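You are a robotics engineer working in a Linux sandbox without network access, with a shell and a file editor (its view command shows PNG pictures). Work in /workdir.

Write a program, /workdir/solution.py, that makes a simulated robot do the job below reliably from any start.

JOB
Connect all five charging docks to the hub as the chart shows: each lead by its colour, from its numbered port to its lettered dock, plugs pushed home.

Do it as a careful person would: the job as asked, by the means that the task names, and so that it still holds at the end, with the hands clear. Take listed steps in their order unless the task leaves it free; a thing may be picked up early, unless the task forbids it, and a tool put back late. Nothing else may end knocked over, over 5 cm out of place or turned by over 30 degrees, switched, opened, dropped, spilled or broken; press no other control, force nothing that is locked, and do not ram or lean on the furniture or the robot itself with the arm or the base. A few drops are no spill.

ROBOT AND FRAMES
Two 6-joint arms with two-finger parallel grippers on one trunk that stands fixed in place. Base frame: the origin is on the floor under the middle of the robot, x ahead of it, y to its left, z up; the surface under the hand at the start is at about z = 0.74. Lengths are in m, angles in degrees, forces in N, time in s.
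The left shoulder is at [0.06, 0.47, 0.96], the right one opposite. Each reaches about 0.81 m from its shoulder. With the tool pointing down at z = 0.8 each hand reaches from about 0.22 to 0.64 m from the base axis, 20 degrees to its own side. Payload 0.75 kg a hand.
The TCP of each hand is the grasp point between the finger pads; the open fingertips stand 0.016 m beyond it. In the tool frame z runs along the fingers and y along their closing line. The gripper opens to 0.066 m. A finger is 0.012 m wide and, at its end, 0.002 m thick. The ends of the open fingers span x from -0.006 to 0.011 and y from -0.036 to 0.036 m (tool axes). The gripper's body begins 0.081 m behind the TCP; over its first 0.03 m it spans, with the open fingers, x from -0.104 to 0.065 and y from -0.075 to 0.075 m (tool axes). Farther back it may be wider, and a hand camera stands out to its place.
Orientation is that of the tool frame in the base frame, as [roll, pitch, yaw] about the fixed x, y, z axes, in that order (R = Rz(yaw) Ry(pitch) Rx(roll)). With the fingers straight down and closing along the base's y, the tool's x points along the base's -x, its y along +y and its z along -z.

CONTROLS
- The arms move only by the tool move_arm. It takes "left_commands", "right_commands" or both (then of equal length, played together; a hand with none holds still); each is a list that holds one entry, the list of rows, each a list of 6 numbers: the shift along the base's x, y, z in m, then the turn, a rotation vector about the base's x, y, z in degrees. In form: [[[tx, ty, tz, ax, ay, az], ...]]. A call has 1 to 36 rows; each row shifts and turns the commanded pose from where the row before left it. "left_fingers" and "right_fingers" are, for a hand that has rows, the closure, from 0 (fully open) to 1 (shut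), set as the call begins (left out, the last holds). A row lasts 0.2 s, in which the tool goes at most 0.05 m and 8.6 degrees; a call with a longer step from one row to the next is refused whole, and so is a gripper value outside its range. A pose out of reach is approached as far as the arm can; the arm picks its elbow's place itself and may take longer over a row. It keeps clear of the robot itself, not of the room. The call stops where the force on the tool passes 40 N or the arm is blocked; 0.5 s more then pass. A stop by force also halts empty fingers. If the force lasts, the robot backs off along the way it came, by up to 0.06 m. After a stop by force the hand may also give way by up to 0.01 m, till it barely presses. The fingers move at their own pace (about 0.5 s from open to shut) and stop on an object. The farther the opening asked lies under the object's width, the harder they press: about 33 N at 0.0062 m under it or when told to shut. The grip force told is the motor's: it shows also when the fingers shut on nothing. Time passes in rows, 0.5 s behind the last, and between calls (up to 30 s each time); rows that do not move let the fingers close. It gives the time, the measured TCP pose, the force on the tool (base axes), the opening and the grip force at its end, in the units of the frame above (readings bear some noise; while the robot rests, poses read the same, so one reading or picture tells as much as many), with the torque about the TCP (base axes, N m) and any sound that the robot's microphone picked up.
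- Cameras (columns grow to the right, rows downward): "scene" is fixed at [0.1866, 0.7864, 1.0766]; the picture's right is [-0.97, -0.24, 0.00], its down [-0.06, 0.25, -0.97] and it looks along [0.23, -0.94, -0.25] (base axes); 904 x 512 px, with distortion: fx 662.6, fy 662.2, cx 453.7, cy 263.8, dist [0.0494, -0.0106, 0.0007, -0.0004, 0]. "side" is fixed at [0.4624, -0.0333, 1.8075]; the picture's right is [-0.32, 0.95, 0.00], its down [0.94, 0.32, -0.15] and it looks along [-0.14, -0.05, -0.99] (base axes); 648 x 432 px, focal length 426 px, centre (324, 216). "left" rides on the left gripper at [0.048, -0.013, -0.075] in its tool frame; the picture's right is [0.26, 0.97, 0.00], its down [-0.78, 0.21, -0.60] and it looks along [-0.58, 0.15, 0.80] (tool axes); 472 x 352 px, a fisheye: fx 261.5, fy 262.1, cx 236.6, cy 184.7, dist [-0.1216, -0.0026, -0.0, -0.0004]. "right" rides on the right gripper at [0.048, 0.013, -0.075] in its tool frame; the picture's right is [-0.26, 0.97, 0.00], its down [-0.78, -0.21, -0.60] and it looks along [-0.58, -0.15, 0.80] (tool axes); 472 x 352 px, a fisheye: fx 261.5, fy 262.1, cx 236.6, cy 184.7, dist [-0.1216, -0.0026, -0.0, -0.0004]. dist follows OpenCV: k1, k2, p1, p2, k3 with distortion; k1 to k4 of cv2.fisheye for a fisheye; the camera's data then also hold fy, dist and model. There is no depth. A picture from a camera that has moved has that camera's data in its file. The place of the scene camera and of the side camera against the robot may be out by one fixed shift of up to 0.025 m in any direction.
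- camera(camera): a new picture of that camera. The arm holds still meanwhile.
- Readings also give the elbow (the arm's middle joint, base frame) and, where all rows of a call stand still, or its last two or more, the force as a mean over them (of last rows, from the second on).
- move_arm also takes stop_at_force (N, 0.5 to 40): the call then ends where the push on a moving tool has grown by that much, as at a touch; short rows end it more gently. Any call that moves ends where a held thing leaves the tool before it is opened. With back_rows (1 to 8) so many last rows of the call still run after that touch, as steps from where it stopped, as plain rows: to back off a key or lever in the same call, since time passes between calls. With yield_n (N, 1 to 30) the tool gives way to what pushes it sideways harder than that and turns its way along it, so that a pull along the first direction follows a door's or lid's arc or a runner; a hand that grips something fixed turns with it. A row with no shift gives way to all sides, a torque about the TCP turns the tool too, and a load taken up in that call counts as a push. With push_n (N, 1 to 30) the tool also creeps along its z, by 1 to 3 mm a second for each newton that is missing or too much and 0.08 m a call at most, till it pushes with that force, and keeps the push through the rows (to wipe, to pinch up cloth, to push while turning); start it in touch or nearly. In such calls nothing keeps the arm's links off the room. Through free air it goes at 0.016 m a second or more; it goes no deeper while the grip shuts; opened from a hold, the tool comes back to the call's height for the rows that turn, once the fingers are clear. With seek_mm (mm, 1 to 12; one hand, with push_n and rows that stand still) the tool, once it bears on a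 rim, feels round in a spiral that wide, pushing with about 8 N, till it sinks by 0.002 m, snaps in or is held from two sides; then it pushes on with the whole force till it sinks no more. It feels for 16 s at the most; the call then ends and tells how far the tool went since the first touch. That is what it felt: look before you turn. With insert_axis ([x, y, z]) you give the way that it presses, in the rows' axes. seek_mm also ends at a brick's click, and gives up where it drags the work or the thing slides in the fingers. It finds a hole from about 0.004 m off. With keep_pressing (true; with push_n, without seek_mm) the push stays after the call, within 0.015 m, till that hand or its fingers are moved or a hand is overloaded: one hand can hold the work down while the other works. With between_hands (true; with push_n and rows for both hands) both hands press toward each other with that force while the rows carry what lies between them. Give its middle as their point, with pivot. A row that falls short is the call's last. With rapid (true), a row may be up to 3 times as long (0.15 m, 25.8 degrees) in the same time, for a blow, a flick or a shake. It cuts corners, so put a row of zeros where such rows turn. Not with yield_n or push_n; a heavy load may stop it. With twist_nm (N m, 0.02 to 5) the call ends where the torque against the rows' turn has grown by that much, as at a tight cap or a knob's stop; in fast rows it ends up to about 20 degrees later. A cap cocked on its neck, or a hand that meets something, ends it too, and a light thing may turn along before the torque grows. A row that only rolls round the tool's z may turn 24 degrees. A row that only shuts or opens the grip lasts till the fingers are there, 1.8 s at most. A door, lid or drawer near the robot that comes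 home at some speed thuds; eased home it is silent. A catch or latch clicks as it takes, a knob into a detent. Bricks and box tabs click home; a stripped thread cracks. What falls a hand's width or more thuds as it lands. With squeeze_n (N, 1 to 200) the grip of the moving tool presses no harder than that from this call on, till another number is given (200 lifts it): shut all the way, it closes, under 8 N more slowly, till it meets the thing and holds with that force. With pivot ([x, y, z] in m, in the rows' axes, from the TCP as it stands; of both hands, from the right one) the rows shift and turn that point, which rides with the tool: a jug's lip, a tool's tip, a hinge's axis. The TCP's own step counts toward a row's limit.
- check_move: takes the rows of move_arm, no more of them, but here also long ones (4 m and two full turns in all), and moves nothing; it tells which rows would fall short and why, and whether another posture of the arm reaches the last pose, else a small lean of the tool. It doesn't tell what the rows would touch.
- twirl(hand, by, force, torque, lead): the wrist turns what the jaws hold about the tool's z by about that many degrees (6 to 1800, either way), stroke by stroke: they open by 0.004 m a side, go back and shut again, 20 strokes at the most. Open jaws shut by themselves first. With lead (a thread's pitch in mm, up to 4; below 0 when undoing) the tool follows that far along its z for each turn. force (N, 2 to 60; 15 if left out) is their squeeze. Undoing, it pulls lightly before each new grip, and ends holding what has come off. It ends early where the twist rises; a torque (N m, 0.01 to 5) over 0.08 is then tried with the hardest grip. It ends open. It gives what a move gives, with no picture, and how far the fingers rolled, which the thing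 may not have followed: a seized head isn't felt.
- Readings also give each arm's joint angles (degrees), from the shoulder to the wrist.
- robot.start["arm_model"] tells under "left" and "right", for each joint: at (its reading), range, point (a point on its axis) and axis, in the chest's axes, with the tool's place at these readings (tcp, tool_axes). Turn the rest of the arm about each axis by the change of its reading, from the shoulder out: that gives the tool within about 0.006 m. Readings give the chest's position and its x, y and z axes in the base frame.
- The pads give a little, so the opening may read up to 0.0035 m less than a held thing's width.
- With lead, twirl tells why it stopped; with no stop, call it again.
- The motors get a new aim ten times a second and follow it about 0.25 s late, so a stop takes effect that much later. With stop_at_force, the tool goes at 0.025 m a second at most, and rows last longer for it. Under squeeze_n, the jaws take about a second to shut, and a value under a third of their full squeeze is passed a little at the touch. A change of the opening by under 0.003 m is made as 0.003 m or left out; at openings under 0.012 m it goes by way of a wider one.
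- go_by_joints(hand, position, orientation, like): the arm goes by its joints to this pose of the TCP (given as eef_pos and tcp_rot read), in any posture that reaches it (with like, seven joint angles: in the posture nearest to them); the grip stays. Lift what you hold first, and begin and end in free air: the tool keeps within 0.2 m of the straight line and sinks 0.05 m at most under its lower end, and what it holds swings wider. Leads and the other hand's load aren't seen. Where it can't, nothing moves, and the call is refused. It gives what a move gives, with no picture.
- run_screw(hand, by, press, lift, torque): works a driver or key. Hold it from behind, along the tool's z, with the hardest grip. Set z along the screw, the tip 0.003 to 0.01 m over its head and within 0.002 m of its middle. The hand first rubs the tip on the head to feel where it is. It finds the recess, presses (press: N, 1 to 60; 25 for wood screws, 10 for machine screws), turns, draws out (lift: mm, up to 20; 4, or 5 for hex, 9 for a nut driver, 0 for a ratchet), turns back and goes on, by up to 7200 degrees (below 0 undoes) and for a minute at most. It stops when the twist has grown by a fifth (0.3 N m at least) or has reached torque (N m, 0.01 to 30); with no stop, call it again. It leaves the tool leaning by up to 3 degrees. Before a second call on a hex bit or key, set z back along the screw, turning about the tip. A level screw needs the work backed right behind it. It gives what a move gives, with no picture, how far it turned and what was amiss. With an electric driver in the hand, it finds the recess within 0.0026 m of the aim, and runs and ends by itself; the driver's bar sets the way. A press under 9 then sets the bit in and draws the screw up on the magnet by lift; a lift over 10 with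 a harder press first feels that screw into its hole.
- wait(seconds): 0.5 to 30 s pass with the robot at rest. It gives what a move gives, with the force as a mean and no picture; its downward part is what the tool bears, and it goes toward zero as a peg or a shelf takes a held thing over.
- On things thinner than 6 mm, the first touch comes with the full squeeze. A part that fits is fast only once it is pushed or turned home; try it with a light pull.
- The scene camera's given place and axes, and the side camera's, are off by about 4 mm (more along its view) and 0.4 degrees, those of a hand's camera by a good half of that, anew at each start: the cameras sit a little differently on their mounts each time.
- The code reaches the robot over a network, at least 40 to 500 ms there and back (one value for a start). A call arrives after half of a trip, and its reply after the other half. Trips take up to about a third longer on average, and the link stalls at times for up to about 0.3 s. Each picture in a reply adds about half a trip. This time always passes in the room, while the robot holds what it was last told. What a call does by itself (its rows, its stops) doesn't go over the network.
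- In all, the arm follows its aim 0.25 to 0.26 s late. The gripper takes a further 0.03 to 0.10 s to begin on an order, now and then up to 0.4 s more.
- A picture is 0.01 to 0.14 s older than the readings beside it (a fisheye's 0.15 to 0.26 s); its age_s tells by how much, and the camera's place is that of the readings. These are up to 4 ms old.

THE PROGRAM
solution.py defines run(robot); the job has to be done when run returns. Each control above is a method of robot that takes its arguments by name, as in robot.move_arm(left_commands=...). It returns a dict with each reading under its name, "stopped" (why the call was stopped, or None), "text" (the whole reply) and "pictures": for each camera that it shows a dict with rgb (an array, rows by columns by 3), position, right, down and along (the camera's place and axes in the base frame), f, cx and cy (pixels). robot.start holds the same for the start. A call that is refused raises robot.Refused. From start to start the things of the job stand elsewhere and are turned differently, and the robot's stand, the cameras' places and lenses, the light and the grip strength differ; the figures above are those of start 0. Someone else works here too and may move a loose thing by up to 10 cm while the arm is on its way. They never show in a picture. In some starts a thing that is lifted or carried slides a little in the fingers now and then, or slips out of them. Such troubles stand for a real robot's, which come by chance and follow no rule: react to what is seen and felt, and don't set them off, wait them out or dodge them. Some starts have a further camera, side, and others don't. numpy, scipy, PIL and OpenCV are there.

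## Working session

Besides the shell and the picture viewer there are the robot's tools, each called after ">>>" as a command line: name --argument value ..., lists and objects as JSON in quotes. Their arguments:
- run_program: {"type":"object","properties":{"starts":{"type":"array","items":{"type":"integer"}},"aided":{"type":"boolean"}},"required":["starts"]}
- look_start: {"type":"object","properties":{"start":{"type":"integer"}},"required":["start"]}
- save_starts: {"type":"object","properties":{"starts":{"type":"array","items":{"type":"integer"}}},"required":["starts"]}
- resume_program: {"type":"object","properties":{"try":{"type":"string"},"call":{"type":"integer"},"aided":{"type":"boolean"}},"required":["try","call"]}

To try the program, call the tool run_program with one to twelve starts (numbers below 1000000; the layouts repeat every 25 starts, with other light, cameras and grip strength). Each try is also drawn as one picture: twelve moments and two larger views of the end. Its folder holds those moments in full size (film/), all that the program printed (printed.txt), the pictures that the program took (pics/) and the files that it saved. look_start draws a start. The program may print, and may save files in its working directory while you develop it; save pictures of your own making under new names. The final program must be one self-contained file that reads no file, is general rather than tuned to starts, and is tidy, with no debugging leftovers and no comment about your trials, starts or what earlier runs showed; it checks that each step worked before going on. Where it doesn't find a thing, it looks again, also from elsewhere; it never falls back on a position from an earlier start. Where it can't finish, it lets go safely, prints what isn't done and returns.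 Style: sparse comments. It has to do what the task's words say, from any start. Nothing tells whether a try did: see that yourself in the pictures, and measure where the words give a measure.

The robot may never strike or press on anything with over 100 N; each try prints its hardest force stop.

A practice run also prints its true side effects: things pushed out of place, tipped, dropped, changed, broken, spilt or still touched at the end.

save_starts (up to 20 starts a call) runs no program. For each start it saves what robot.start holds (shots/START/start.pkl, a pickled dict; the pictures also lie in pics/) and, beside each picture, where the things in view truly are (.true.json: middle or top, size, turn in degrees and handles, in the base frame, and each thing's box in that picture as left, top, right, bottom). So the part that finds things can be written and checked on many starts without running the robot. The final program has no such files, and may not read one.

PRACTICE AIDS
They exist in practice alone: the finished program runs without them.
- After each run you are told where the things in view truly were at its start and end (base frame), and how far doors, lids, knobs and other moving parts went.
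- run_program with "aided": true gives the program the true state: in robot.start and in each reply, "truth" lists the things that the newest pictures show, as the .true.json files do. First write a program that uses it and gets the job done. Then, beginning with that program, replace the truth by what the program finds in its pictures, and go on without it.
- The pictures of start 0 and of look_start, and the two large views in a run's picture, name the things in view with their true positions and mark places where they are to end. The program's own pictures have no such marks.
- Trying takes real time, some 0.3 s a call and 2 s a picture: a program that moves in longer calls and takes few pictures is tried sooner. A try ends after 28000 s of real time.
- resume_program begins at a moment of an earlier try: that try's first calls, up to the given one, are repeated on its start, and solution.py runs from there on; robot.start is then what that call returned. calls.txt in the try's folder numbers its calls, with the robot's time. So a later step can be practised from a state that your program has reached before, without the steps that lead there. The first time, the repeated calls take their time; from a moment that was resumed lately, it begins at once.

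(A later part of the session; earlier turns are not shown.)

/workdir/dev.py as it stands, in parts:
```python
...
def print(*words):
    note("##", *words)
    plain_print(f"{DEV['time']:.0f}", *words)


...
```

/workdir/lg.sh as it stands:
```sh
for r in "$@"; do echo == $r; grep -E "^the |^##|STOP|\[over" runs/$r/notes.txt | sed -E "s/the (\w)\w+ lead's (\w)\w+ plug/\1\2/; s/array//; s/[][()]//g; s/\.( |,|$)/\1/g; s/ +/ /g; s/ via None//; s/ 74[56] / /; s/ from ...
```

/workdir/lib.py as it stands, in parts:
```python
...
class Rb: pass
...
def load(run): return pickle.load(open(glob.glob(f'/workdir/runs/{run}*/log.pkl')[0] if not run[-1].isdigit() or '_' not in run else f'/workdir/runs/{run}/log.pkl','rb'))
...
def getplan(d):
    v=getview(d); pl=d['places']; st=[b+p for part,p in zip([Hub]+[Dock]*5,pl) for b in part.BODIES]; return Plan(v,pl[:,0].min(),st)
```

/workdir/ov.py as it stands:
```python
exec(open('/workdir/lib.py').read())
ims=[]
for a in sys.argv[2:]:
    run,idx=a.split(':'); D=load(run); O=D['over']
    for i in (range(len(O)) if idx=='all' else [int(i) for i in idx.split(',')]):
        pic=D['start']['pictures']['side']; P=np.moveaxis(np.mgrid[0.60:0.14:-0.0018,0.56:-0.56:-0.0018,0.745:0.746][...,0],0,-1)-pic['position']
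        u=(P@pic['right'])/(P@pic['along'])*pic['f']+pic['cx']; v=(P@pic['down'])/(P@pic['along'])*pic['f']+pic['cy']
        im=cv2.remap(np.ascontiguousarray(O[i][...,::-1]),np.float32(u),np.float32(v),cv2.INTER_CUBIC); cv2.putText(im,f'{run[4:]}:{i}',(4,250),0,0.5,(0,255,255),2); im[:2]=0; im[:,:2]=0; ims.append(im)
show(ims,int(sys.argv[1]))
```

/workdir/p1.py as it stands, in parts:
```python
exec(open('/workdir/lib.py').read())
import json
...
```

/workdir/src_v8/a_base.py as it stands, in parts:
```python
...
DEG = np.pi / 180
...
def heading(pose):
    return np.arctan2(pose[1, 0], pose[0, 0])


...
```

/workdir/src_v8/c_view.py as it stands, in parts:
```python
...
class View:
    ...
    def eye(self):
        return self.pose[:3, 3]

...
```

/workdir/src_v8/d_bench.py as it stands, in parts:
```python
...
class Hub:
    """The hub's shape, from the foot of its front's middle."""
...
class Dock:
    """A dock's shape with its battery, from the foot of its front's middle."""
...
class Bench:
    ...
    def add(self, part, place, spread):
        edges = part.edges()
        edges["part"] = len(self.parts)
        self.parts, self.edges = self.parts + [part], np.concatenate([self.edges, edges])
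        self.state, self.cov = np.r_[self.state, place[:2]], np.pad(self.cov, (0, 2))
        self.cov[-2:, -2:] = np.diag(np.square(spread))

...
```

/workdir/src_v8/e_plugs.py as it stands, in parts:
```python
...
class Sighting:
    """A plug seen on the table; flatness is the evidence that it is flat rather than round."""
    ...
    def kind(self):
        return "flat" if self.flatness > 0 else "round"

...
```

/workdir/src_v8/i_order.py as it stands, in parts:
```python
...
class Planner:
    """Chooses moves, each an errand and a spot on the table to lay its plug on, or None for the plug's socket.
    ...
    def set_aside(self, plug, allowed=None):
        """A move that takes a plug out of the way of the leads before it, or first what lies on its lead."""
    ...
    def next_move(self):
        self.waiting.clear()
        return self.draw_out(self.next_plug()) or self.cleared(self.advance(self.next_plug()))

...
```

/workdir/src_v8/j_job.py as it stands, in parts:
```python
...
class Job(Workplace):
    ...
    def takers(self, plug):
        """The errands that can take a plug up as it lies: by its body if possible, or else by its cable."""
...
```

>>> run_program --starts '[154,142,144,145,146,147,148,149]' --aided false

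```text
start 154: the program ran to its end; ended at 642 s after 489 calls; force stops 0; side effects: none; picture: runs/031_start154/film.png
truly, at the start (base frame, m): red lead middle [0.347, 0.118, 0.743]; red flat plug middle [0.47, 0.145, 0.745], turned -99.0 degrees; red round plug middle [0.455, 0.056, 0.746], turned -99.0 degrees; blue lead middle [0.258, -0.325, 0.742]; blue flat plug middle [0.38, -0.317, 0.745], turned -108.0 degrees; blue round plug middle [0.358, -0.406, 0.746], turned -112.0 degrees; yellow lead middle [0.301, -0.071, 0.742]; yellow flat plug middle [0.413, -0.016, 0.745], turned -85.0 degrees; yellow round plug middle [0.421, -0.106, 0.746], turned -85.0 degrees; green lead middle [0.283, 0.158, 0.742]; green flat plug middle [0.399, 0.207, 0.745], turned -88.0 degrees; green round plug middle [0.402, 0.117, 0.746], turned -88.0 degrees; white lead middle [0.309, -0.227, 0.742]; white flat plug middle [0.411, -0.156, 0.745], turned -74.0 degrees; white round plug middle [0.434, -0.243, 0.746], turned -77.0 degrees; docked battery middle [0.572, -0.265, 0.805], turned -90.0 degrees
truly, at the end (base frame, m): red lead middle [0.461, 0.09, 0.767]; red flat plug middle [0.51, 0.031, 0.774], turned -89.0 degrees; red round plug middle [0.511, 0.249, 0.774], turned -88.0 degrees; blue lead middle [0.419, 0.072, 0.768]; blue flat plug middle [0.51, -0.041, 0.774], turned -90.0 degrees; blue round plug middle [0.511, 0.16, 0.774], turned -90.0 degrees; yellow lead middle [0.41, -0.054, 0.754]; yellow flat plug middle [0.51, 0.067, 0.774], turned -90.0 degrees; yellow round plug middle [0.511, -0.175, 0.774], turned -90.0 degrees; green lead middle [0.455, -0.099, 0.771]; green flat plug middle [0.51, -0.005, 0.774], turned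 -90.0 degrees; green round plug middle [0.511, -0.265, 0.774], turned -89.0 degrees; white lead middle [0.418, -0.216, 0.756]; white flat plug middle [0.51, -0.077, 0.774], turned -90.0 degrees; white round plug middle [0.511, -0.355, 0.774], turned -90.0 degrees; docked battery middle [0.572, -0.355, 0.805], turned -90.0 degrees
642 calls 489 time 642.1 cpu 65.172607198

start 142: the program ran to its end; ended at 650 s after 514 calls; force stops 0; side effects: none; picture: runs/031_start142/film.png
truly, at the start (base frame, m): red lead middle [0.317, 0.138, 0.742]; red flat plug middle [0.44, 0.157, 0.745], turned -102.0 degrees; red round plug middle [0.421, 0.069, 0.746], turned -105.0 degrees; blue lead middle [0.261, -0.36, 0.742]; blue flat plug middle [0.385, -0.344, 0.745], turned -104.0 degrees; blue round plug middle [0.364, -0.432, 0.746], turned -104.0 degrees; yellow lead middle [0.358, 0.111, 0.743]; yellow flat plug middle [0.489, 0.111, 0.745], turned -105.0 degrees; yellow round plug middle [0.446, 0.029, 0.746], turned -110.0 degrees; green lead middle [0.291, 0.279, 0.742]; green flat plug middle [0.402, 0.338, 0.745], turned -83.0 degrees; green round plug middle [0.413, 0.249, 0.746], turned -83.0 degrees; white lead middle [0.338, -0.176, 0.742]; white flat plug middle [0.452, -0.124, 0.745], turned -87.0 degrees; white round plug middle [0.458, -0.214, 0.746], turned -87.0 degrees; docked battery middle [0.572, -0.175, 0.805], turned -90.0 degrees
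truly, at the end (base frame, m): red lead middle [0.432, 0.14, 0.758]; red flat plug middle [0.511, 0.031, 0.774], turned -90.0 degrees; red round plug middle [0.511, 0.25, 0.774], turned -90.0 degrees; blue lead middle [0.426, 0.079, 0.768]; blue flat plug middle [0.51, -0.041, 0.774], turned -90.0 degrees; blue round plug middle [0.511, 0.16, 0.774], turned -89.0 degrees; yellow lead middle [0.41, -0.056, 0.754]; yellow flat plug middle [0.51, 0.067, 0.774], turned -90.0 degrees; yellow round plug middle [0.511, -0.175, 0.774], turned -90.0 degrees; green lead middle [0.413, -0.134, 0.757]; green flat plug middle [0.511, -0.005, 0.774], turned -90.0 degrees; green round plug middle [0.511, -0.265, 0.774], turned -90.0 degrees; white lead middle [0.418, -0.216, 0.755]; white flat plug middle [0.51, -0.078, 0.774], turned -90.0 degrees; white round plug middle [0.511, -0.355, 0.773], turned -90.0 degrees; docked battery middle [0.572, -0.355, 0.805], turned -90.0 degrees
650 calls 514 time 650.2 cpu 67.954099016

start 144: the program ran to its end; ended at 724 s after 452 calls; force stops 0; side effects: none; picture: runs/031_start144/film.png
truly, at the start (base frame, m): red lead middle [0.282, 0.052, 0.742]; red flat plug middle [0.368, 0.143, 0.745], turned -64.0 degrees; red round plug middle [0.407, 0.062, 0.746], turned -64.0 degrees; blue lead middle [0.262, -0.239, 0.743]; blue flat plug middle [0.391, -0.219, 0.745], turned -99.0 degrees; blue round plug middle [0.361, -0.306, 0.746], turned -101.0 degrees; yellow lead middle [0.294, -0.092, 0.742]; yellow flat plug middle [0.392, -0.017, 0.745], turned -73.0 degrees; yellow round plug middle [0.419, -0.103, 0.746], turned -73.0 degrees; green lead middle [0.335, 0.27, 0.742]; green flat plug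 middle [0.421, 0.361, 0.745], turned -65.0 degrees; green round plug middle [0.46, 0.279, 0.746], turned -65.0 degrees; white lead middle [0.347, -0.185, 0.742]; white flat plug middle [0.465, -0.142, 0.745], turned -91.0 degrees; white round plug middle [0.463, -0.232, 0.746], turned -91.0 degrees; docked battery middle [0.572, 0.16, 0.805], turned -90.0 degrees
truly, at the end (base frame, m): red lead middle [0.432, 0.139, 0.757]; red flat plug middle [0.511, 0.031, 0.774], turned -90.0 degrees; red round plug middle [0.511, 0.25, 0.773], turned -91.0 degrees; blue lead middle [0.427, 0.078, 0.766]; blue flat plug middle [0.51, -0.041, 0.774], turned -90.0 degrees; blue round plug middle [0.511, 0.16, 0.774], turned -90.0 degrees; yellow lead middle [0.41, -0.056, 0.753]; yellow flat plug middle [0.51, 0.067, 0.774], turned -90.0 degrees; yellow round plug middle [0.511, -0.175, 0.774], turned -90.0 degrees; green lead middle [0.413, -0.133, 0.758]; green flat plug middle [0.51, -0.005, 0.774], turned -90.0 degrees; white lead middle [0.418, -0.216, 0.756]; white flat plug middle [0.51, -0.077, 0.774], turned -90.0 degrees; white round plug middle [0.511, -0.355, 0.774], turned -90.0 degrees; docked battery middle [0.572, -0.355, 0.805], turned -90.0 degrees; docked battery middle [0.572, -0.265, 0.805], turned -90.0 degrees
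723 calls 452 time 723.3 cpu 60.284043402

start 145: the program ran to its end; ended at 670 s after 496 calls; force stops 0; side effects: none; picture: runs/031_start145/film.png
truly, at the start (base frame, m): red lead middle [0.271, 0.132, 0.742]; red flat plug middle [0.377, 0.197, 0.745], turned -79.0 degrees; red round plug middle [0.394, 0.109, 0.746], turned -79.0 degrees; blue lead middle [0.269, -0.338, 0.742]; blue flat plug middle [0.341, -0.236, 0.745], turned -57.0 degrees; blue round plug middle [0.391, -0.311, 0.746], turned -57.0 degrees; yellow lead middle [0.331, -0.065, 0.742]; yellow flat plug middle [0.431, 0.01, 0.745], turned -74.0 degrees; yellow round plug middle [0.456, -0.077, 0.746], turned -74.0 degrees; green lead middle [0.291, 0.36, 0.742]; green flat plug middle [0.415, 0.379, 0.745], turned -102.0 degrees; green round plug middle [0.396, 0.291, 0.746], turned -102.0 degrees; white lead middle [0.363, -0.178, 0.742]; white flat plug middle [0.486, -0.179, 0.745], turned -108.0 degrees; white round plug middle [0.458, -0.265, 0.746], turned -108.0 degrees; docked battery middle [0.572, 0.21, 0.805], turned -90.0 degrees
truly, at the end (base frame, m): red lead middle [0.432, 0.189, 0.758]; red flat plug middle [0.51, 0.081, 0.774], turned -90.0 degrees; red round plug middle [0.511, 0.3, 0.774], turned -90.0 degrees; blue lead middle [0.427, 0.128, 0.767]; blue flat plug middle [0.51, 0.009, 0.774], turned -90.0 degrees; blue round plug middle [0.511, 0.21, 0.774], turned -90.0 degrees; yellow lead middle [0.41, -0.006, 0.753]; yellow flat plug middle [0.51, 0.117, 0.773], turned -89.0 degrees; yellow round plug middle [0.511, -0.125, 0.774], turned -90.0 degrees; green lead middle [0.413, -0.084, 0.758]; green flat plug middle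 [0.51, 0.045, 0.774], turned -90.0 degrees; green round plug middle [0.511, -0.215, 0.774], turned -90.0 degrees; white lead middle [0.418, -0.164, 0.756]; white flat plug middle [0.51, -0.027, 0.774], turned -90.0 degrees; white round plug middle [0.511, -0.305, 0.773], turned -89.0 degrees; docked battery middle [0.572, -0.305, 0.805], turned -90.0 degrees
670 calls 496 time 670.2 cpu 66.739279221

start 146: the program ran to its end; ended at 584 s after 472 calls; force stops 0; side effects: none; picture: runs/031_start146/film.png
truly, at the start (base frame, m): red lead middle [0.351, 0.084, 0.742]; red flat plug middle [0.465, 0.135, 0.745], turned -87.0 degrees; red round plug middle [0.47, 0.045, 0.746], turned -87.0 degrees; blue lead middle [0.315, -0.372, 0.742]; blue flat plug middle [0.422, -0.307, 0.745], turned -80.0 degrees; blue round plug middle [0.438, -0.396, 0.746], turned -80.0 degrees; yellow lead middle [0.323, -0.114, 0.742]; yellow flat plug middle [0.424, -0.04, 0.745], turned -75.0 degrees; yellow round plug middle [0.448, -0.126, 0.746], turned -75.0 degrees; green lead middle [0.379, 0.369, 0.742]; green flat plug middle [0.504, 0.356, 0.745], turned -117.0 degrees; green round plug middle [0.463, 0.275, 0.746], turned -117.0 degrees; white lead middle [0.344, -0.252, 0.742]; white flat plug middle [0.442, -0.173, 0.745], turned -72.0 degrees; white round plug middle [0.47, -0.259, 0.746], turned -72.0 degrees; docked battery middle [0.572, -0.265, 0.805], turned -90.0 degrees
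truly, at the end (base frame, m): red lead middle [0.433, 0.142, 0.758]; red flat plug middle [0.51, 0.031, 0.774], turned -90.0 degrees; red round plug middle [0.511, 0.25, 0.774], turned -90.0 degrees; blue lead middle [0.427, 0.08, 0.767]; blue flat plug middle [0.51, -0.041, 0.774], turned -90.0 degrees; blue round plug middle [0.511, 0.16, 0.774], turned -90.0 degrees; yellow lead middle [0.41, -0.055, 0.753]; yellow flat plug middle [0.51, 0.067, 0.774], turned -89.0 degrees; yellow round plug middle [0.511, -0.175, 0.774], turned -90.0 degrees; green lead middle [0.413, -0.133, 0.757]; green flat plug middle [0.51, -0.005, 0.774], turned -90.0 degrees; green round plug middle [0.511, -0.265, 0.773], turned -90.0 degrees; white lead middle [0.418, -0.215, 0.755]; white flat plug middle [0.51, -0.077, 0.774], turned -90.0 degrees; white round plug middle [0.51, -0.355, 0.773], turned -90.0 degrees; docked battery middle [0.572, -0.355, 0.805], turned -90.0 degrees
524 the green lead's round plug is not where it was
584 calls 472 time 583.5 cpu 63.414980513

start 147: the program ran to its end; ended at 811 s after 534 calls; force stops 0; side effects: none; picture: runs/031_start147/film.png
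truly, at the start (base frame, m): red lead middle [0.278, 0.182, 0.745]; red flat plug middle [0.409, 0.152, 0.745], turned -117.0 degrees; red round plug middle [0.34, 0.081, 0.746], turned -124.0 degrees; blue lead middle [0.266, -0.436, 0.742]; blue flat plug middle [0.344, -0.339, 0.745], turned -60.0 degrees; blue round plug middle [0.389, -0.417, 0.746], turned -60.0 degrees; yellow lead middle [0.286, -0.041, 0.742]; yellow flat plug middle [0.409, -0.016, 0.745], turned -100.0 degrees; yellow round plug middle [0.394, -0.105, 0.746], turned -100.0 degrees; green lead middle [0.274, 0.208, 0.742]; green flat plug middle [0.346, 0.309, 0.745], turned -55.0 degrees; green round plug middle [0.398, 0.235, 0.746], turned -58.0 degrees; white lead middle [0.306, -0.272, 0.742]; white flat plug middle [0.393, -0.182, 0.745], turned -65.0 degrees; white round plug middle [0.431, -0.264, 0.746], turned -65.0 degrees; docked battery middle [0.572, -0.175, 0.805], turned -90.0 degrees
truly, at the end (base frame, m): red lead middle [0.432, 0.142, 0.758]; red flat plug middle [0.51, 0.031, 0.774], turned -91.0 degrees; red round plug middle [0.511, 0.25, 0.774], turned -90.0 degrees; blue lead middle [0.428, 0.08, 0.767]; blue flat plug middle [0.51, -0.041, 0.774], turned -90.0 degrees; blue round plug middle [0.511, 0.16, 0.774], turned -89.0 degrees; yellow lead middle [0.41, -0.055, 0.754]; yellow flat plug middle [0.51, 0.067, 0.774], turned -90.0 degrees; yellow round plug middle [0.511, -0.175, 0.774], turned -90.0 degrees; green lead middle [0.413, -0.135, 0.757]; green flat plug middle [0.511, -0.005, 0.774], turned -90.0 degrees; green round plug middle [0.511, -0.265, 0.774], turned -91.0 degrees; white lead middle [0.418, -0.216, 0.756]; white flat plug middle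 [0.51, -0.078, 0.774], turned -90.0 degrees; white round plug middle [0.511, -0.355, 0.774], turned -90.0 degrees; docked battery middle [0.572, -0.355, 0.805], turned -90.0 degrees
379 the red lead's round plug is not where it was
556 a cable lies across the green lead's round plug
618 a cable lies across the blue lead's flat plug
810 calls 534 time 810.4 cpu 72.470006667

start 148: the program ran to its end; ended at 749 s after 510 calls; force stops 0; side effects: none; picture: runs/031_start148/film.png
truly, at the start (base frame, m): red lead middle [0.337, 0.028, 0.742]; red flat plug middle [0.453, 0.074, 0.745], turned -89.0 degrees; red round plug middle [0.454, -0.016, 0.746], turned -89.0 degrees; blue lead middle [0.257, -0.37, 0.743]; blue flat plug middle [0.341, -0.276, 0.745], turned -64.0 degrees; blue round plug middle [0.381, -0.358, 0.746], turned -61.0 degrees; yellow lead middle [0.303, -0.111, 0.742]; yellow flat plug middle [0.422, -0.071, 0.745], turned -92.0 degrees; yellow round plug middle [0.418, -0.161, 0.746], turned -92.0 degrees; green lead middle [0.355, 0.334, 0.742]; green flat plug middle [0.478, 0.309, 0.745], turned -122.0 degrees; green round plug middle [0.43, 0.233, 0.746], turned -122.0 degrees; white lead middle [0.365, -0.354, 0.742]; white flat plug middle [0.461, -0.273, 0.745], turned -71.0 degrees; white round plug middle [0.49, -0.358, 0.746], turned -72.0 degrees; docked battery middle [0.572, 0.11, 0.805], turned -90.0 degrees
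truly, at the end (base frame, m): red lead middle [0.432, 0.091, 0.758]; red flat plug middle [0.51, -0.019, 0.774], turned -90.0 degrees; red round plug middle [0.511, 0.2, 0.774], turned -90.0 degrees; blue lead middle [0.427, 0.029, 0.766]; blue flat plug middle [0.51, -0.091, 0.774], turned -91.0 degrees; blue round plug middle [0.511, 0.11, 0.774], turned -90.0 degrees; yellow lead middle [0.41, -0.105, 0.753]; yellow flat plug middle [0.51, 0.017, 0.774], turned -90.0 degrees; yellow round plug middle [0.51, -0.225, 0.773], turned -90.0 degrees; green lead middle [0.413, -0.184, 0.757]; green flat plug middle [0.51, -0.055, 0.774], turned -90.0 degrees; green round plug middle [0.51, -0.315, 0.774], turned -90.0 degrees; white lead middle [0.418, -0.266, 0.755]; white flat plug middle [0.51, -0.127, 0.774], turned -90.0 degrees; white round plug middle [0.51, -0.405, 0.773], turned -90.0 degrees; docked battery middle [0.572, -0.405, 0.805], turned -90.0 degrees
477 the blue lead's round plug does not show from close by
749 calls 510 time 748.6 cpu 64.563435128

start 149: the program ran to its end; ended at 688 s after 522 calls; force stops 0; side effects: none; picture: runs/031_start149/film.png
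truly, at the start (base frame, m): red lead middle [0.278, 0.112, 0.742]; red flat plug middle [0.402, 0.121, 0.745], turned -107.0 degrees; red round plug middle [0.377, 0.035, 0.746], turned -107.0 degrees; blue lead middle [0.336, -0.232, 0.743]; blue flat plug middle [0.462, -0.212, 0.745], turned -99.0 degrees; blue round plug middle [0.438, -0.299, 0.746], turned -96.0 degrees; yellow lead middle [0.321, -0.044, 0.742]; yellow flat plug middle [0.444, -0.027, 0.745], turned -103.0 degrees; yellow round plug middle [0.424, -0.115, 0.746], turned -103.0 degrees; green lead middle [0.331, 0.157, 0.744]; green flat plug middle [0.413, 0.227, 0.745], turned -54.0 degrees; green round plug middle [0.466, 0.154, 0.746], turned -54.0 degrees; white lead middle [0.296, -0.233, 0.743]; white flat plug middle [0.392, -0.155, 0.745], turned -77.0 degrees; white round plug middle [0.426, -0.253, 0.746], turned -80.0 degrees; docked battery middle [0.572, -0.175, 0.805], turned -90.0 degrees
truly, at the end (base frame, m): red lead middle [0.437, 0.17, 0.765]; red flat plug middle [0.51, 0.031, 0.774], turned -90.0 degrees; red round plug middle [0.511, 0.25, 0.774], turned -90.0 degrees; blue lead middle [0.426, 0.059, 0.757]; blue flat plug middle [0.51, -0.041, 0.774], turned -91.0 degrees; blue round plug middle [0.511, 0.16, 0.773], turned -90.0 degrees; yellow lead middle [0.41, -0.054, 0.754]; yellow flat plug middle [0.51, 0.067, 0.774], turned -90.0 degrees; yellow round plug middle [0.511, -0.175, 0.774], turned -90.0 degrees; green lead middle [0.417, -0.122, 0.759]; green flat plug middle [0.51, -0.005, 0.774], turned -90.0 degrees; green round plug middle [0.511, -0.265, 0.774], turned -90.0 degrees; white lead middle [0.418, -0.216, 0.755]; white flat plug middle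 [0.51, -0.077, 0.774], turned -90.0 degrees; white round plug middle [0.51, -0.355, 0.773], turned -89.0 degrees; docked battery middle [0.572, -0.355, 0.805], turned -90.0 degrees
403 the blue lead's flat plug is not where it was
449 the blue lead's flat plug is not where it was
688 calls 522 time 688.1 cpu 75.448106895
```

```bash
cd /workdir; bash lg.sh 031_start154 | cut -c1-100; python3 ov.py 3 031_start154:all; grep "gap green round" runs/031_start144/notes.txt
```

```text
== 031_start154

rr A L15 450 58 -8 via 316.1, 90 , -43 @0
yf 1 L22 410 -15 3 @1
wf 5 R8 412 -154 12 via 356.1, -220 , 31 @2
yr C R22 417 -103 3 @3
wf 5 R22 370 -219 -17 @4
bf 4 R22 377 -315 -17 via 296.1, -340 , 1 @5
wr E R22 423 -239 -27 @6
gf 3 L22 396 211 -11 via 356.1, 310 , 10 @7
rf 2 L22 464 147 -13 @8
gr D L15 398 119 -5 via 436.1, 290 , 0 @9
rr A L22 306 44 -65 @10
gr D L22 441 296 32 via 316.1, -10 , -44 @11
gf 3 L34 359 313 31 @12
gr D R8 321 5 -77 @13
bf 4 R22 293 -342 0 via 316.1, -80 , 45 @14
br B R28 356 -404 -23 via 316.1, -140 , 0 @15
bf 4 R22 312 -81 16 @16
br B R15 316 -139 11 via 316.1, -20 , -70 @17
br B L22 316 -18 -69 @18
## calls 489 time 642.1 cpu 65.2

  gap green round share 0.89 colour 1.00 [0.2 0.  0. ]
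  gap green round share 0.87 colour 1.00 [ 0.5  0.3 -0. ]
```

View /workdir/runs/031_start144/film.png

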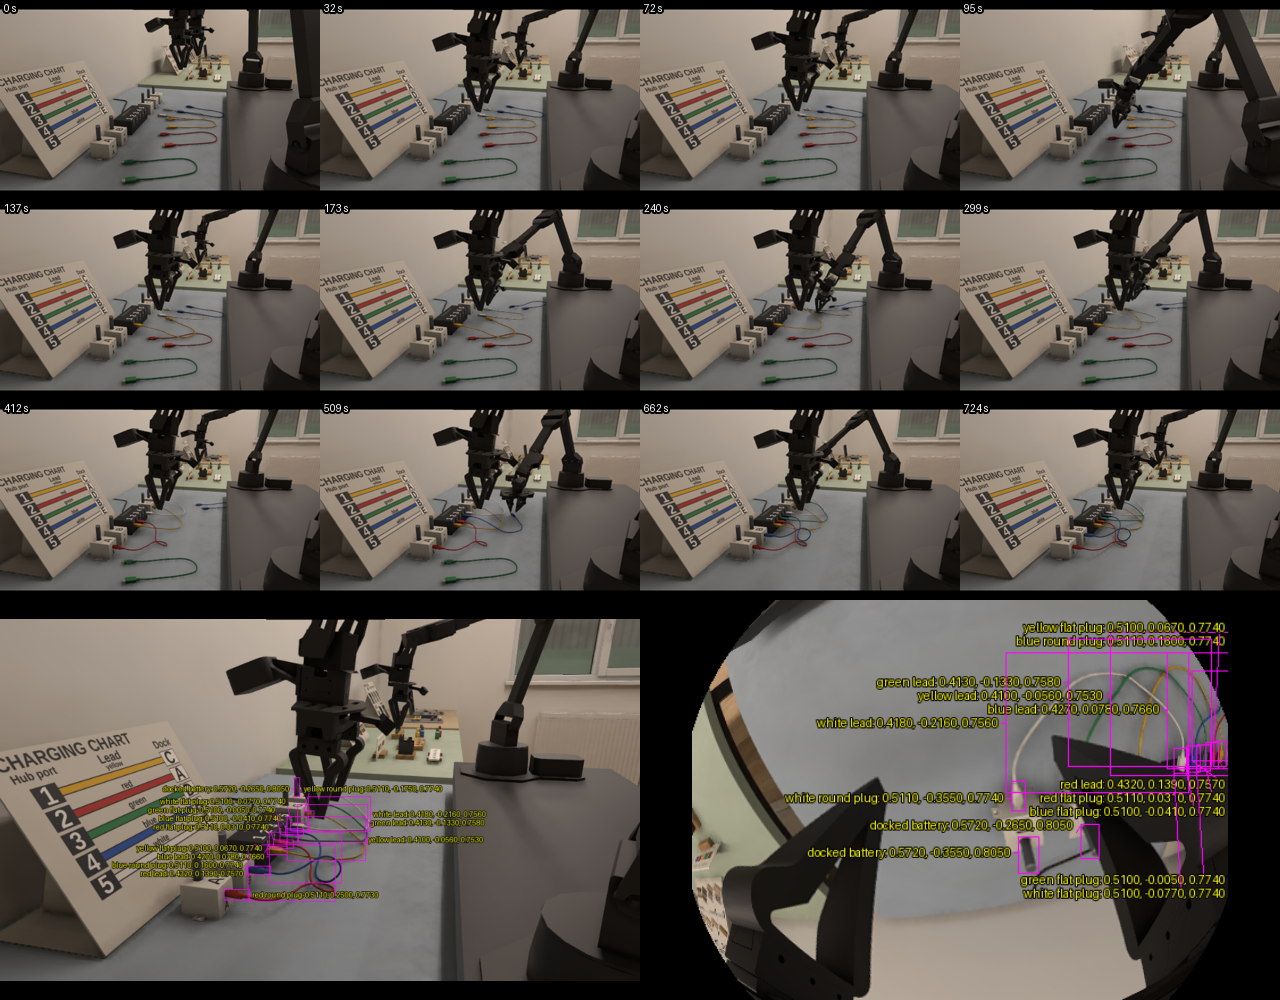

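View /workdir/v/b.png

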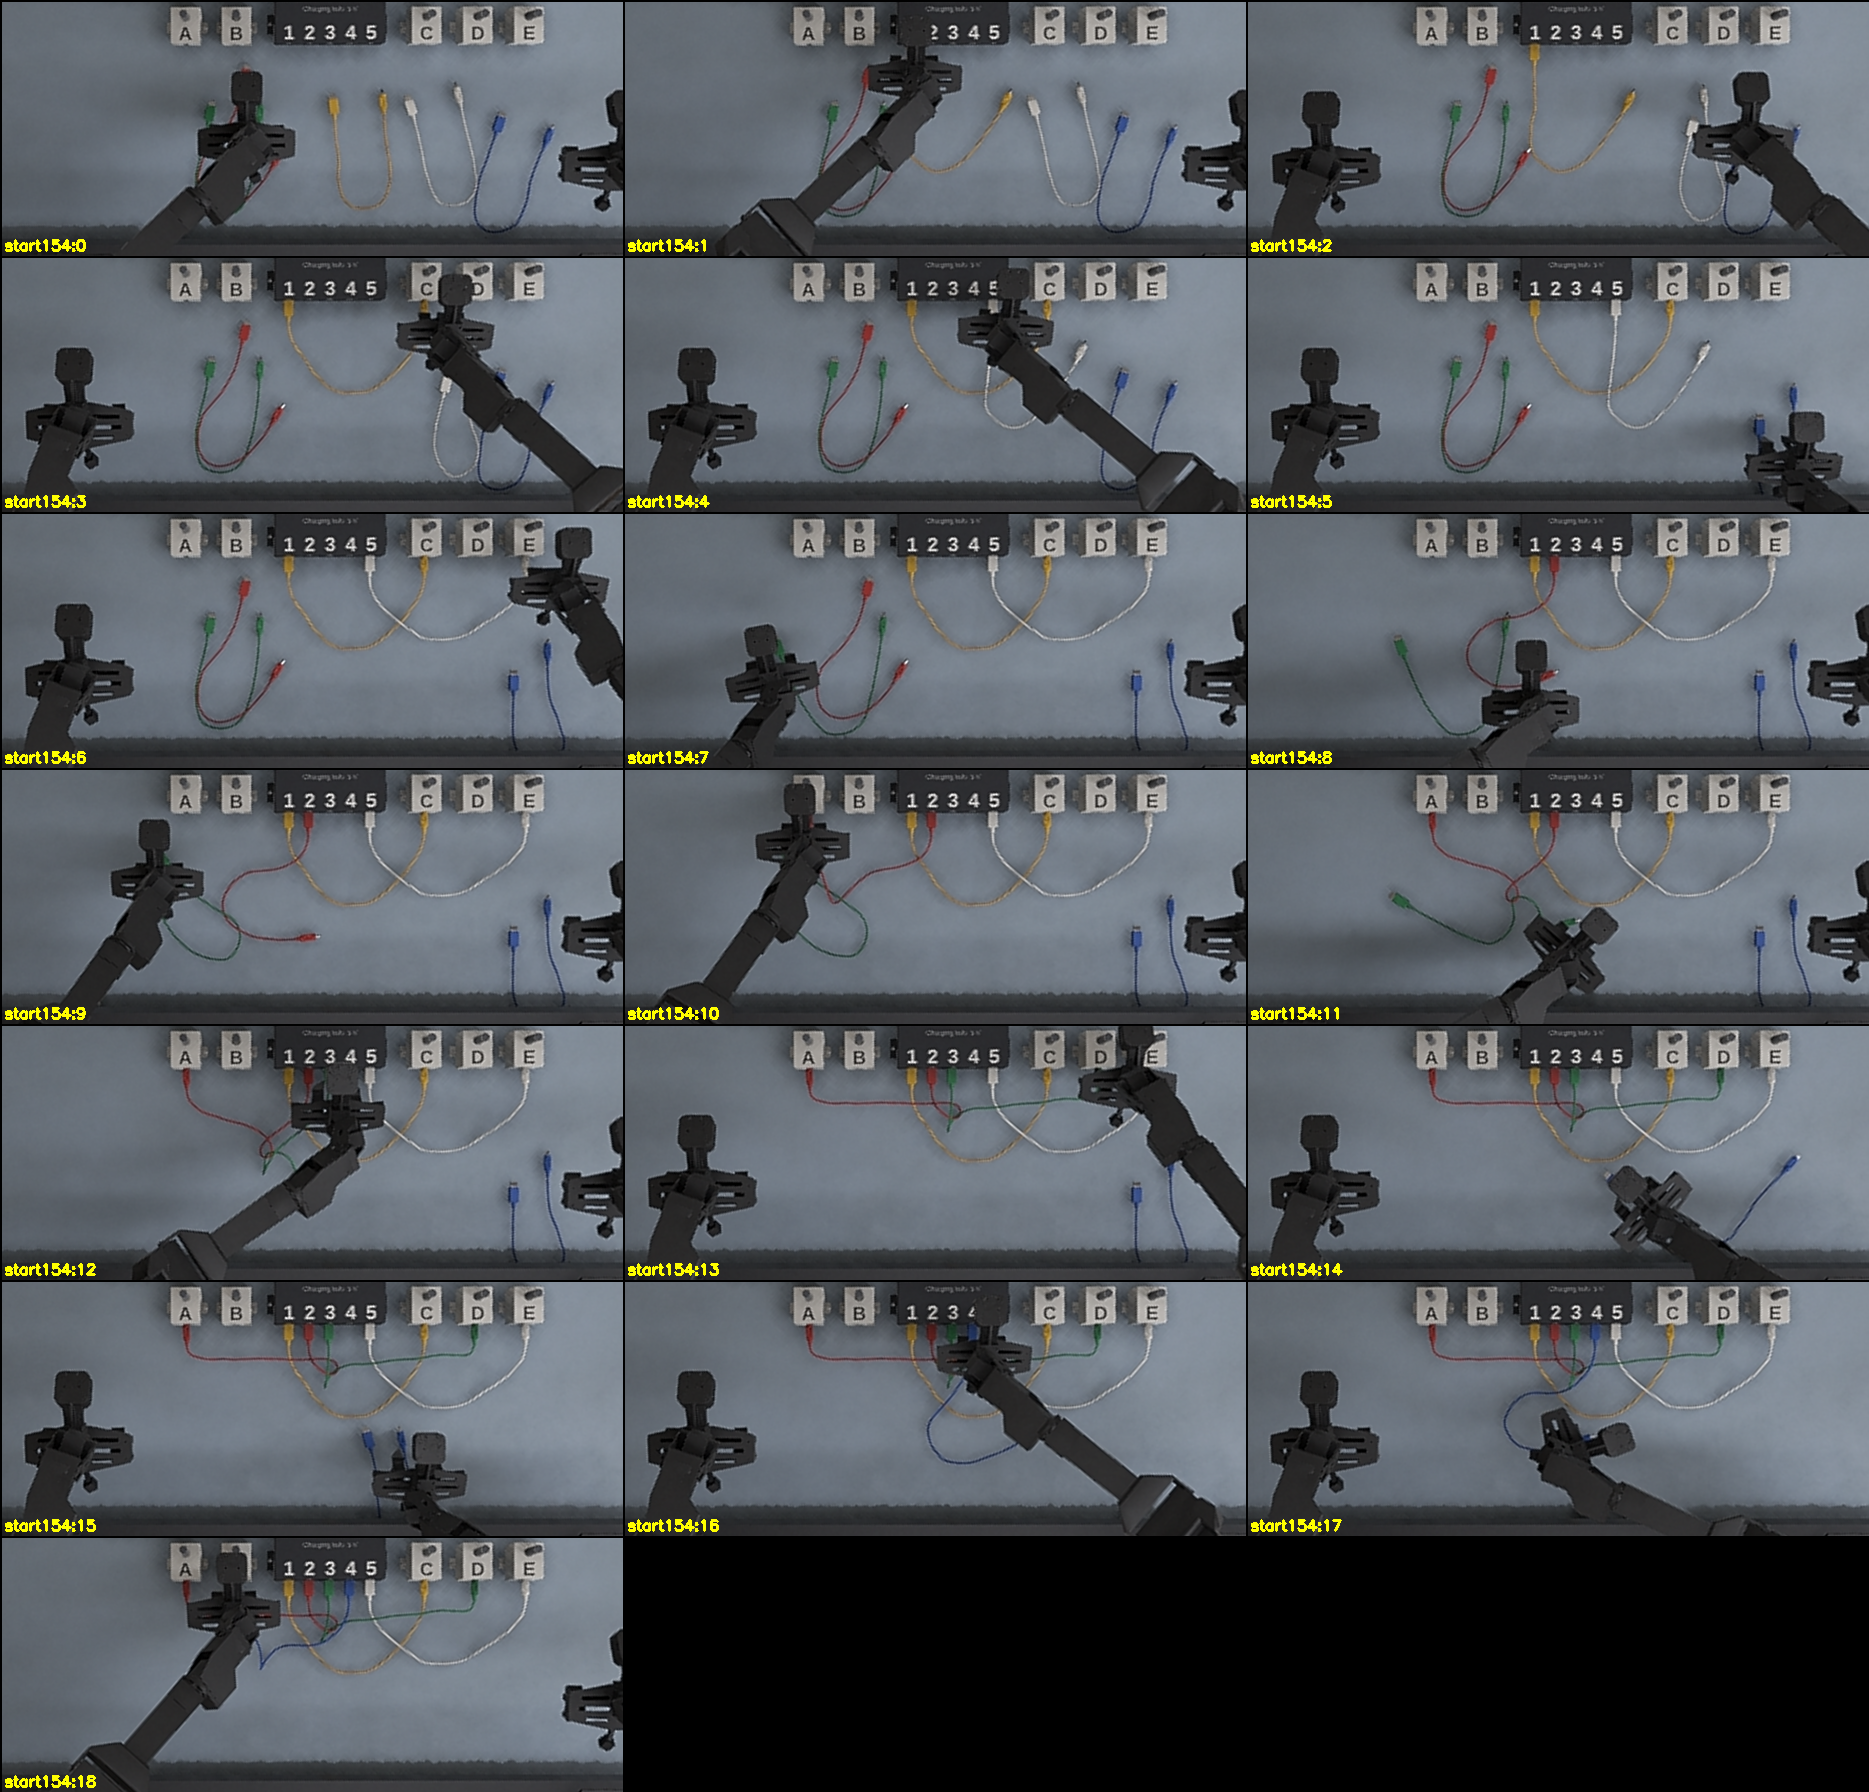

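```bash
cd /workdir; grep -n "crossing" runs/031_start154/notes.txt runs/029_start129/notes.txt | cut -c1-220; ls -la v/b.png; python3 z5.py 2>&1 | tail -12 | cut -c1-200
```

```text
runs/031_start154/notes.txt:36:crossing white blue []
runs/031_start154/notes.txt:40:crossing red green [(27, 12, 2.77)]
runs/029_start129/notes.txt:35:crossing white blue []
runs/029_start129/notes.txt:39:crossing red green [(27, 11, 2.84)]
-rw-r--r-- 1 agent agent 3635457 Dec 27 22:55 v/b.png
023_start108 grR22 t-1.5 [1.0, 0.2, -0.6]→32[5.6, 0.1, -1.2] | t-1.4 [-0.0, 0.3, -0.3]→24[6.5, 0.3, -0.0]S
028_start126 rrL8 t-3.6 [-1.1, 0.1, -0.5]→32[2.5, 0.9, -0.9] | t-1.8 [0.3, 0.4, -0.0]→32[2.8, 0.9, -0.2] | t-2.7 [0.5, 0.5, -0.5]→32[4.1, 1.0, -0.7]
028_start143 wrR22 t-4.3 [-4.1, 1.4, -0.1]→12[-4.1, 1.4, -0.1] | t-2.5 [-1.3, 0.3, -0.4]→32[3.6, 0.9, -1.2] | t-2.3 [-0.4, 0.4, -1.2]→17[-0.1, 0.6, -1.2] | t-2.9 [-1.7, 0.6, -0.6]→32[4.0, 1.5, -1.3] |
029_start134 wfR8 t-1.9 [0.7, -0.6, 0.9]→32[4.4, -0.6, 1.1] | t-1.6 [1.5, -0.3, 1.1]→32[4.1, -0.8, 0.8] | t-1.8 [-1.6, 1.8, 0.4]→12[-1.6, 1.8, 0.4] | t-1.5 [0.8, -0.6, 1.4]→32[4.8, -1.0, 1.1]
029_start137 wrR22 t-2.7 [-0.4, 0.4, -1.2]→32[4.3, -0.1, -2.2] | t-2.0 [-0.4, -0.3, -0.9]→27[6.4, -0.3, -0.6]S
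029_start137 rfL8 t-0.9 [1.0, -0.3, 0.1]→32[5.8, -1.1, -0.1] | t-1.4 [0.7, -0.4, 0.4]→24[5.9, -0.8, 0.3]S
029_start138 rrL22 t-2.1 [0.6, 0.2, -0.6]→32[11.7, 0.3, -0.5] | t-1.2 [1.4, -0.2, -1.0]→32[3.3, -0.1, -1.2] | t-1.2 [0.6, 0.3, -0.2]→32[3.4, 0.2, -0.3]
029_start138 rrL28 t-2.0 [0.7, -0.1, -0.4]→32[6.5, -0.1, -1.1] | t-1.6 [-0.4, 0.2, 0.1]→24[6.0, 0.2, 0.1]S
flat 1 248 [ 0.97 -0.08  0.61  2.61 -0.09  0.58 21.58] [0.93 0.7  0.66 1.44 0.86 0.66 2.13]
flat 0 11 [-1.73 -0.05 -1.65 -1.33 -0.02 -1.73 22.45] [2.26 1.02 3.44 2.67 1.2  3.47 7.22]
round 1 248 [ 0.62  0.1  -0.11  2.55  0.09 -0.16 21.23] [0.85 0.45 0.61 1.43 0.52 0.65 2.06]
round 0 19 [-0.21  0.29 -0.79  0.69  0.36 -0.79 31.21] [0.87 0.21 0.44 0.93 0.25 0.44 3.35]
```

```bash
cd /workdir; cat lib.py | head -40; grep -n "\[view\|^the \|over" runs/031_start154/notes.txt | sed -n 66,95p | cut -c1-140
```

```text
import pickle,time,sys,glob,re
for f in sorted(glob.glob('/workdir/src/[a-z]_*.py')): exec(compile(open(f).read(),f,'exec'))
np.set_printoptions(precision=1,suppress=True,linewidth=200)
def note(*a): pass
def keep(*a): pass
def mark(*a): pass
class Rb: pass
OFF={0:-.05,1:-.05,16:-.05,23:-.05,9:-.1,10:.05,20:.05,12:.1,18:.1}
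def load(run): return pickle.load(open(glob.glob(f'/workdir/runs/{run}*/log.pkl')[0] if not run[-1].isdigit() or '_' not in run else f'/workdir/runs/{run}/log.pkl','rb'))
def getview(d):
    v=View(d['pic'],d['mount']); v.free[v.cover(fingers(np.eye(4),d['width']),3)]=0; v.pose=d['pose']; v.tracked=d['tracked']; v.q=d['q']; return v
def draw(d,k=1.0,crop=None,txt='',marks=True):
    v=getview(d); im=cv2.resize(v.rgb[...,::-1],None,fx=k,fy=k,interpolation=cv2.INTER_CUBIC); im=(np.clip(im/255,0,1)**0.75*255).astype(np.uint8)
    for c,kind,pose in d['marks']*marks:
        for u in v.project(np.vstack([contour(v,SHAPES[kind],pose)[0],transform(pose,SHAPES[kind].tip)])): cv2.circle(im,((u+0.5)*k-0.5).round().astype(int),0 if k<2 else 1,(255,0,255),-1)
    if crop: im=im[int(crop[1]*k):int(crop[3]*k),int(crop[0]*k):int(crop[2]*k)]
    im=np.ascontiguousarray(im[::-1,::-1]); cv2.putText(im,str(txt),(4,16),0,0.55,(0,255,255),2); return im
def show(ims,n=3,name='b'):
    ims=list(ims); ims+= [ims[0]*0]*(-len(ims)%n)
    cv2.imwrite(f'/workdir/v/{name}.png',np.vstack([np.hstack(ims[k:k+n]) for k in range(0,len(ims),n)]))
def plugtruth(d): return {tuple(t['name'].split()[:2]):t for t in d['truth'] or [] if 'plug' in t['name']}
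def getplan(d):
    v=getview(d); pl=d['places']; st=[b+p for part,p in zip([Hub]+[Dock]*5,pl) for b in part.BODIES]; return Plan(v,pl[:,0].min(),st)
154:  cover 0
157:      [view 49 call 173 t 232 right fit 0.68]
159:      [view 50 call 175 t 234 right fit 0.60]
160:      [view 51 call 179 t 239 right fit 0.70]
161:      [over 5]
162:the white lead's round plug E right 22 from [ 423. -239.  745.] -27 via None
163:      [view 52 call 182 t 242 right fit 0.61]
165:      [view 53 call 184 t 245 right fit 0.59]
167:  cover 0
169:      [view 54 call 189 t 251 right fit 0.56]
171:      [view 55 call 191 t 254 right fit 0.67]
174:      [view 56 call 193 t 256 right fit 0.62]
184:      [view 57 call 204 t 269 right fit 0.61]
186:      [over 6]
187:the green lead's flat plug 3 left 22 from [396. 211. 745.] -11 via (array([356.1, 310. ]), 10)
188:      [view 58 call 208 t 276 left fit 0.35]
190:      [view 59 call 210 t 278 left fit 0.44]
192:  cover 0
195:      [view 60 call 216 t 285 left fit 0.45]
197:      [view 61 call 218 t 287 left fit 0.63]
198:      [view 62 call 222 t 292 left fit 0.70]
199:      [over 7]
200:the red lead's flat plug 2 left 22 from [464. 147. 745.] -13 via None
201:      [view 63 call 225 t 296 left fit 0.52]
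203:      [view 64 call 227 t 298 left fit 0.52]
205:  cover 0
207:      [view 65 call 232 t 304 left fit 0.53]
209:      [view 66 call 234 t 306 left fit 0.60]
211:      [view 67 call 236 t 308 left fit 0.61]
220:      [view 68 call 247 t 321 left fit 0.58]
```

```bash
cd /workdir; sed -n 220,232p runs/031_start154/notes.txt | cut -c1-140; cat > mid.py <<'EOF'
exec(open('/workdir/lib.py').read())
def midjob(run, VIEW, order, first=0):
    D=load(run); rb=Rb(); rb.start=D['start']; rb.Refused=Exception
    job=Job(rb); V=D['views']; d=V[VIEW]
    for part, place in zip([Hub]+[Dock]*5, d['places']): job.bench.add(part, place[:2], (1e-3,1e-3))
    job.bench.state, job.bench.cov = d['state'].copy(), np.float64(d['cov'])+1e-9*np.eye(len(d['state']))
    for arm in job.arms:
        own=[v for v in V[:VIEW+1] if v['side']==arm.side][-1]; arm.mount, job.neutral[arm]=own['mount'],own['neutral']
    docks=1+np.argsort(-d['places'][1:,1]); chart=dict(yellow=(0,2),red=(1,0),green=(2,3),blue=(3,1),white=(4,4))
    for v in V[first:VIEW+1]:
        plan=getplan(dict(v,places=d['places'])); clear=plan.valid&(plan.detail>2.2)
        for c,l in plan.colours.items(): job.cables[c][clear]=l[clear]
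    d2=V[VIEW+1]
    for p in job.plugs:
        key=p.colour,p.kind
        p.part,p.offset=(0,Hub.SOCKETS[chart[p.colour][0]]) if p.kind=='flat' else (docks[chart[p.colour][1]],Dock.SOCKETS[0])
        p.home,p.handled=key in d2['home'],True
        p.last=[v['seen'][key] for v in V[:VIEW+2] if key in v['seen']][-1]
        if key in d2['seen']: p.seen=Sighting(p.colour,d2['seen'][key],0.75,3,0.1 if p.kind=='flat' else -0.1)
    planner=Planner(job)
    for p in job.plugs: planner.side[p]=1 if p.kind=='flat' else -1
    planner.leads.sort(key=lambda lead: order.index(lead[0].colour[0]))
    return job,planner,{p.colour[0]+p.kind[0]:p for p in job.plugs}
def say(m): return None if not m else (str(m.errand.plug),m.errand.arm.side,round(m.errand.pitch/DEG),None if m.spot is None else (m.spot[:2,3]*1000,round(heading(m.spot)/DEG)))
EOF
cat > m1.py <<'EOF'
exec(open('/workdir/mid.py').read())
job,pl,P=midjob('031_start154',69,'ywrgb',66)
job.upper[frozenset(('red','green'))]='red'
for k,p in P.items(): print(k,p.home,p.seen and (p.seen.place*1000,round(heading(p.seen.pose)/DEG)))
print(say(pl.next_move()))
print('takers',[(e.arm.side,round(e.pitch/DEG),round(e.ease,2)) for e in job.takers(P['rr'])])
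pl.waiting={'green'}
for lim in (0.086,0.05,0.02): print(lim,say(pl.set_aside(P['rr'],lambda y:-y>lim))); P['rr'].asides=0
EOF
python3 m1.py
```

```text
      [view 68 call 247 t 321 left fit 0.58]
  gap red flat share 0.58 colour 1.00 [0.3 0.6 0.5]
      [view 69 call 249 t 325 left fit 0.61]
      [over 8]
the green lead's round plug D left 15 from [398. 119. 746.] -5 via (array([436.1, 290. ]), 0)
      [view 70 call 252 t 328 left fit 0.45]
  locate round score 0.75 det 5.9 share 0.70 clutter 19 [396.2 119.7 745.3] -6.3 roll 0.0 moved [-1.8  0.7 -0.7]
      [view 71 call 254 t 330 left fit 0.36]
  locate round score 0.73 det 8.3 share 0.67 clutter 33 [397.8 119.5 745.1] -6.2 roll 0.0 moved [ 0.8 -0.5 -0.9]
  cover 3
  down [ 1.1 -1.2  0.7] [-2.6  2.9  2.7]
      [view 72 call 259 t 336 left fit 0.47]
  inspect share 0.67 [-0.5 -0.  -0.5 -0.1  0.9 -0.5] w 10.7
rf True None
rr False (array([306.,  44., 746.]), -65)
yf True None
yr True None
gf False (array([356., 311., 745.]), 20)
gr False (array([398., 119., 746.]), -5)
bf False (array([ 293., -342.,  745.]), 0)
br False (array([ 356., -404.,  746.]), -23)
wf True None
wr True None
("the red lead's round plug", 'left', 22, (array([316.6, -10. ]), -70))
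takers [('left', 22, np.float64(0.37)), ('left', 15, 1), ('left', 8, 1), ('left', 0, 1), ('right', 0, np.float64(0.12))]
0.086 ("the red lead's round plug", 'left', 22, (array([316.6, -90. ]), -70))
0.05 ("the red lead's round plug", 'left', 22, (array([316.6, -60. ]), -70))
0.02 ("the red lead's round plug", 'left', 22, (array([316.6, -30. ]), -70))
```

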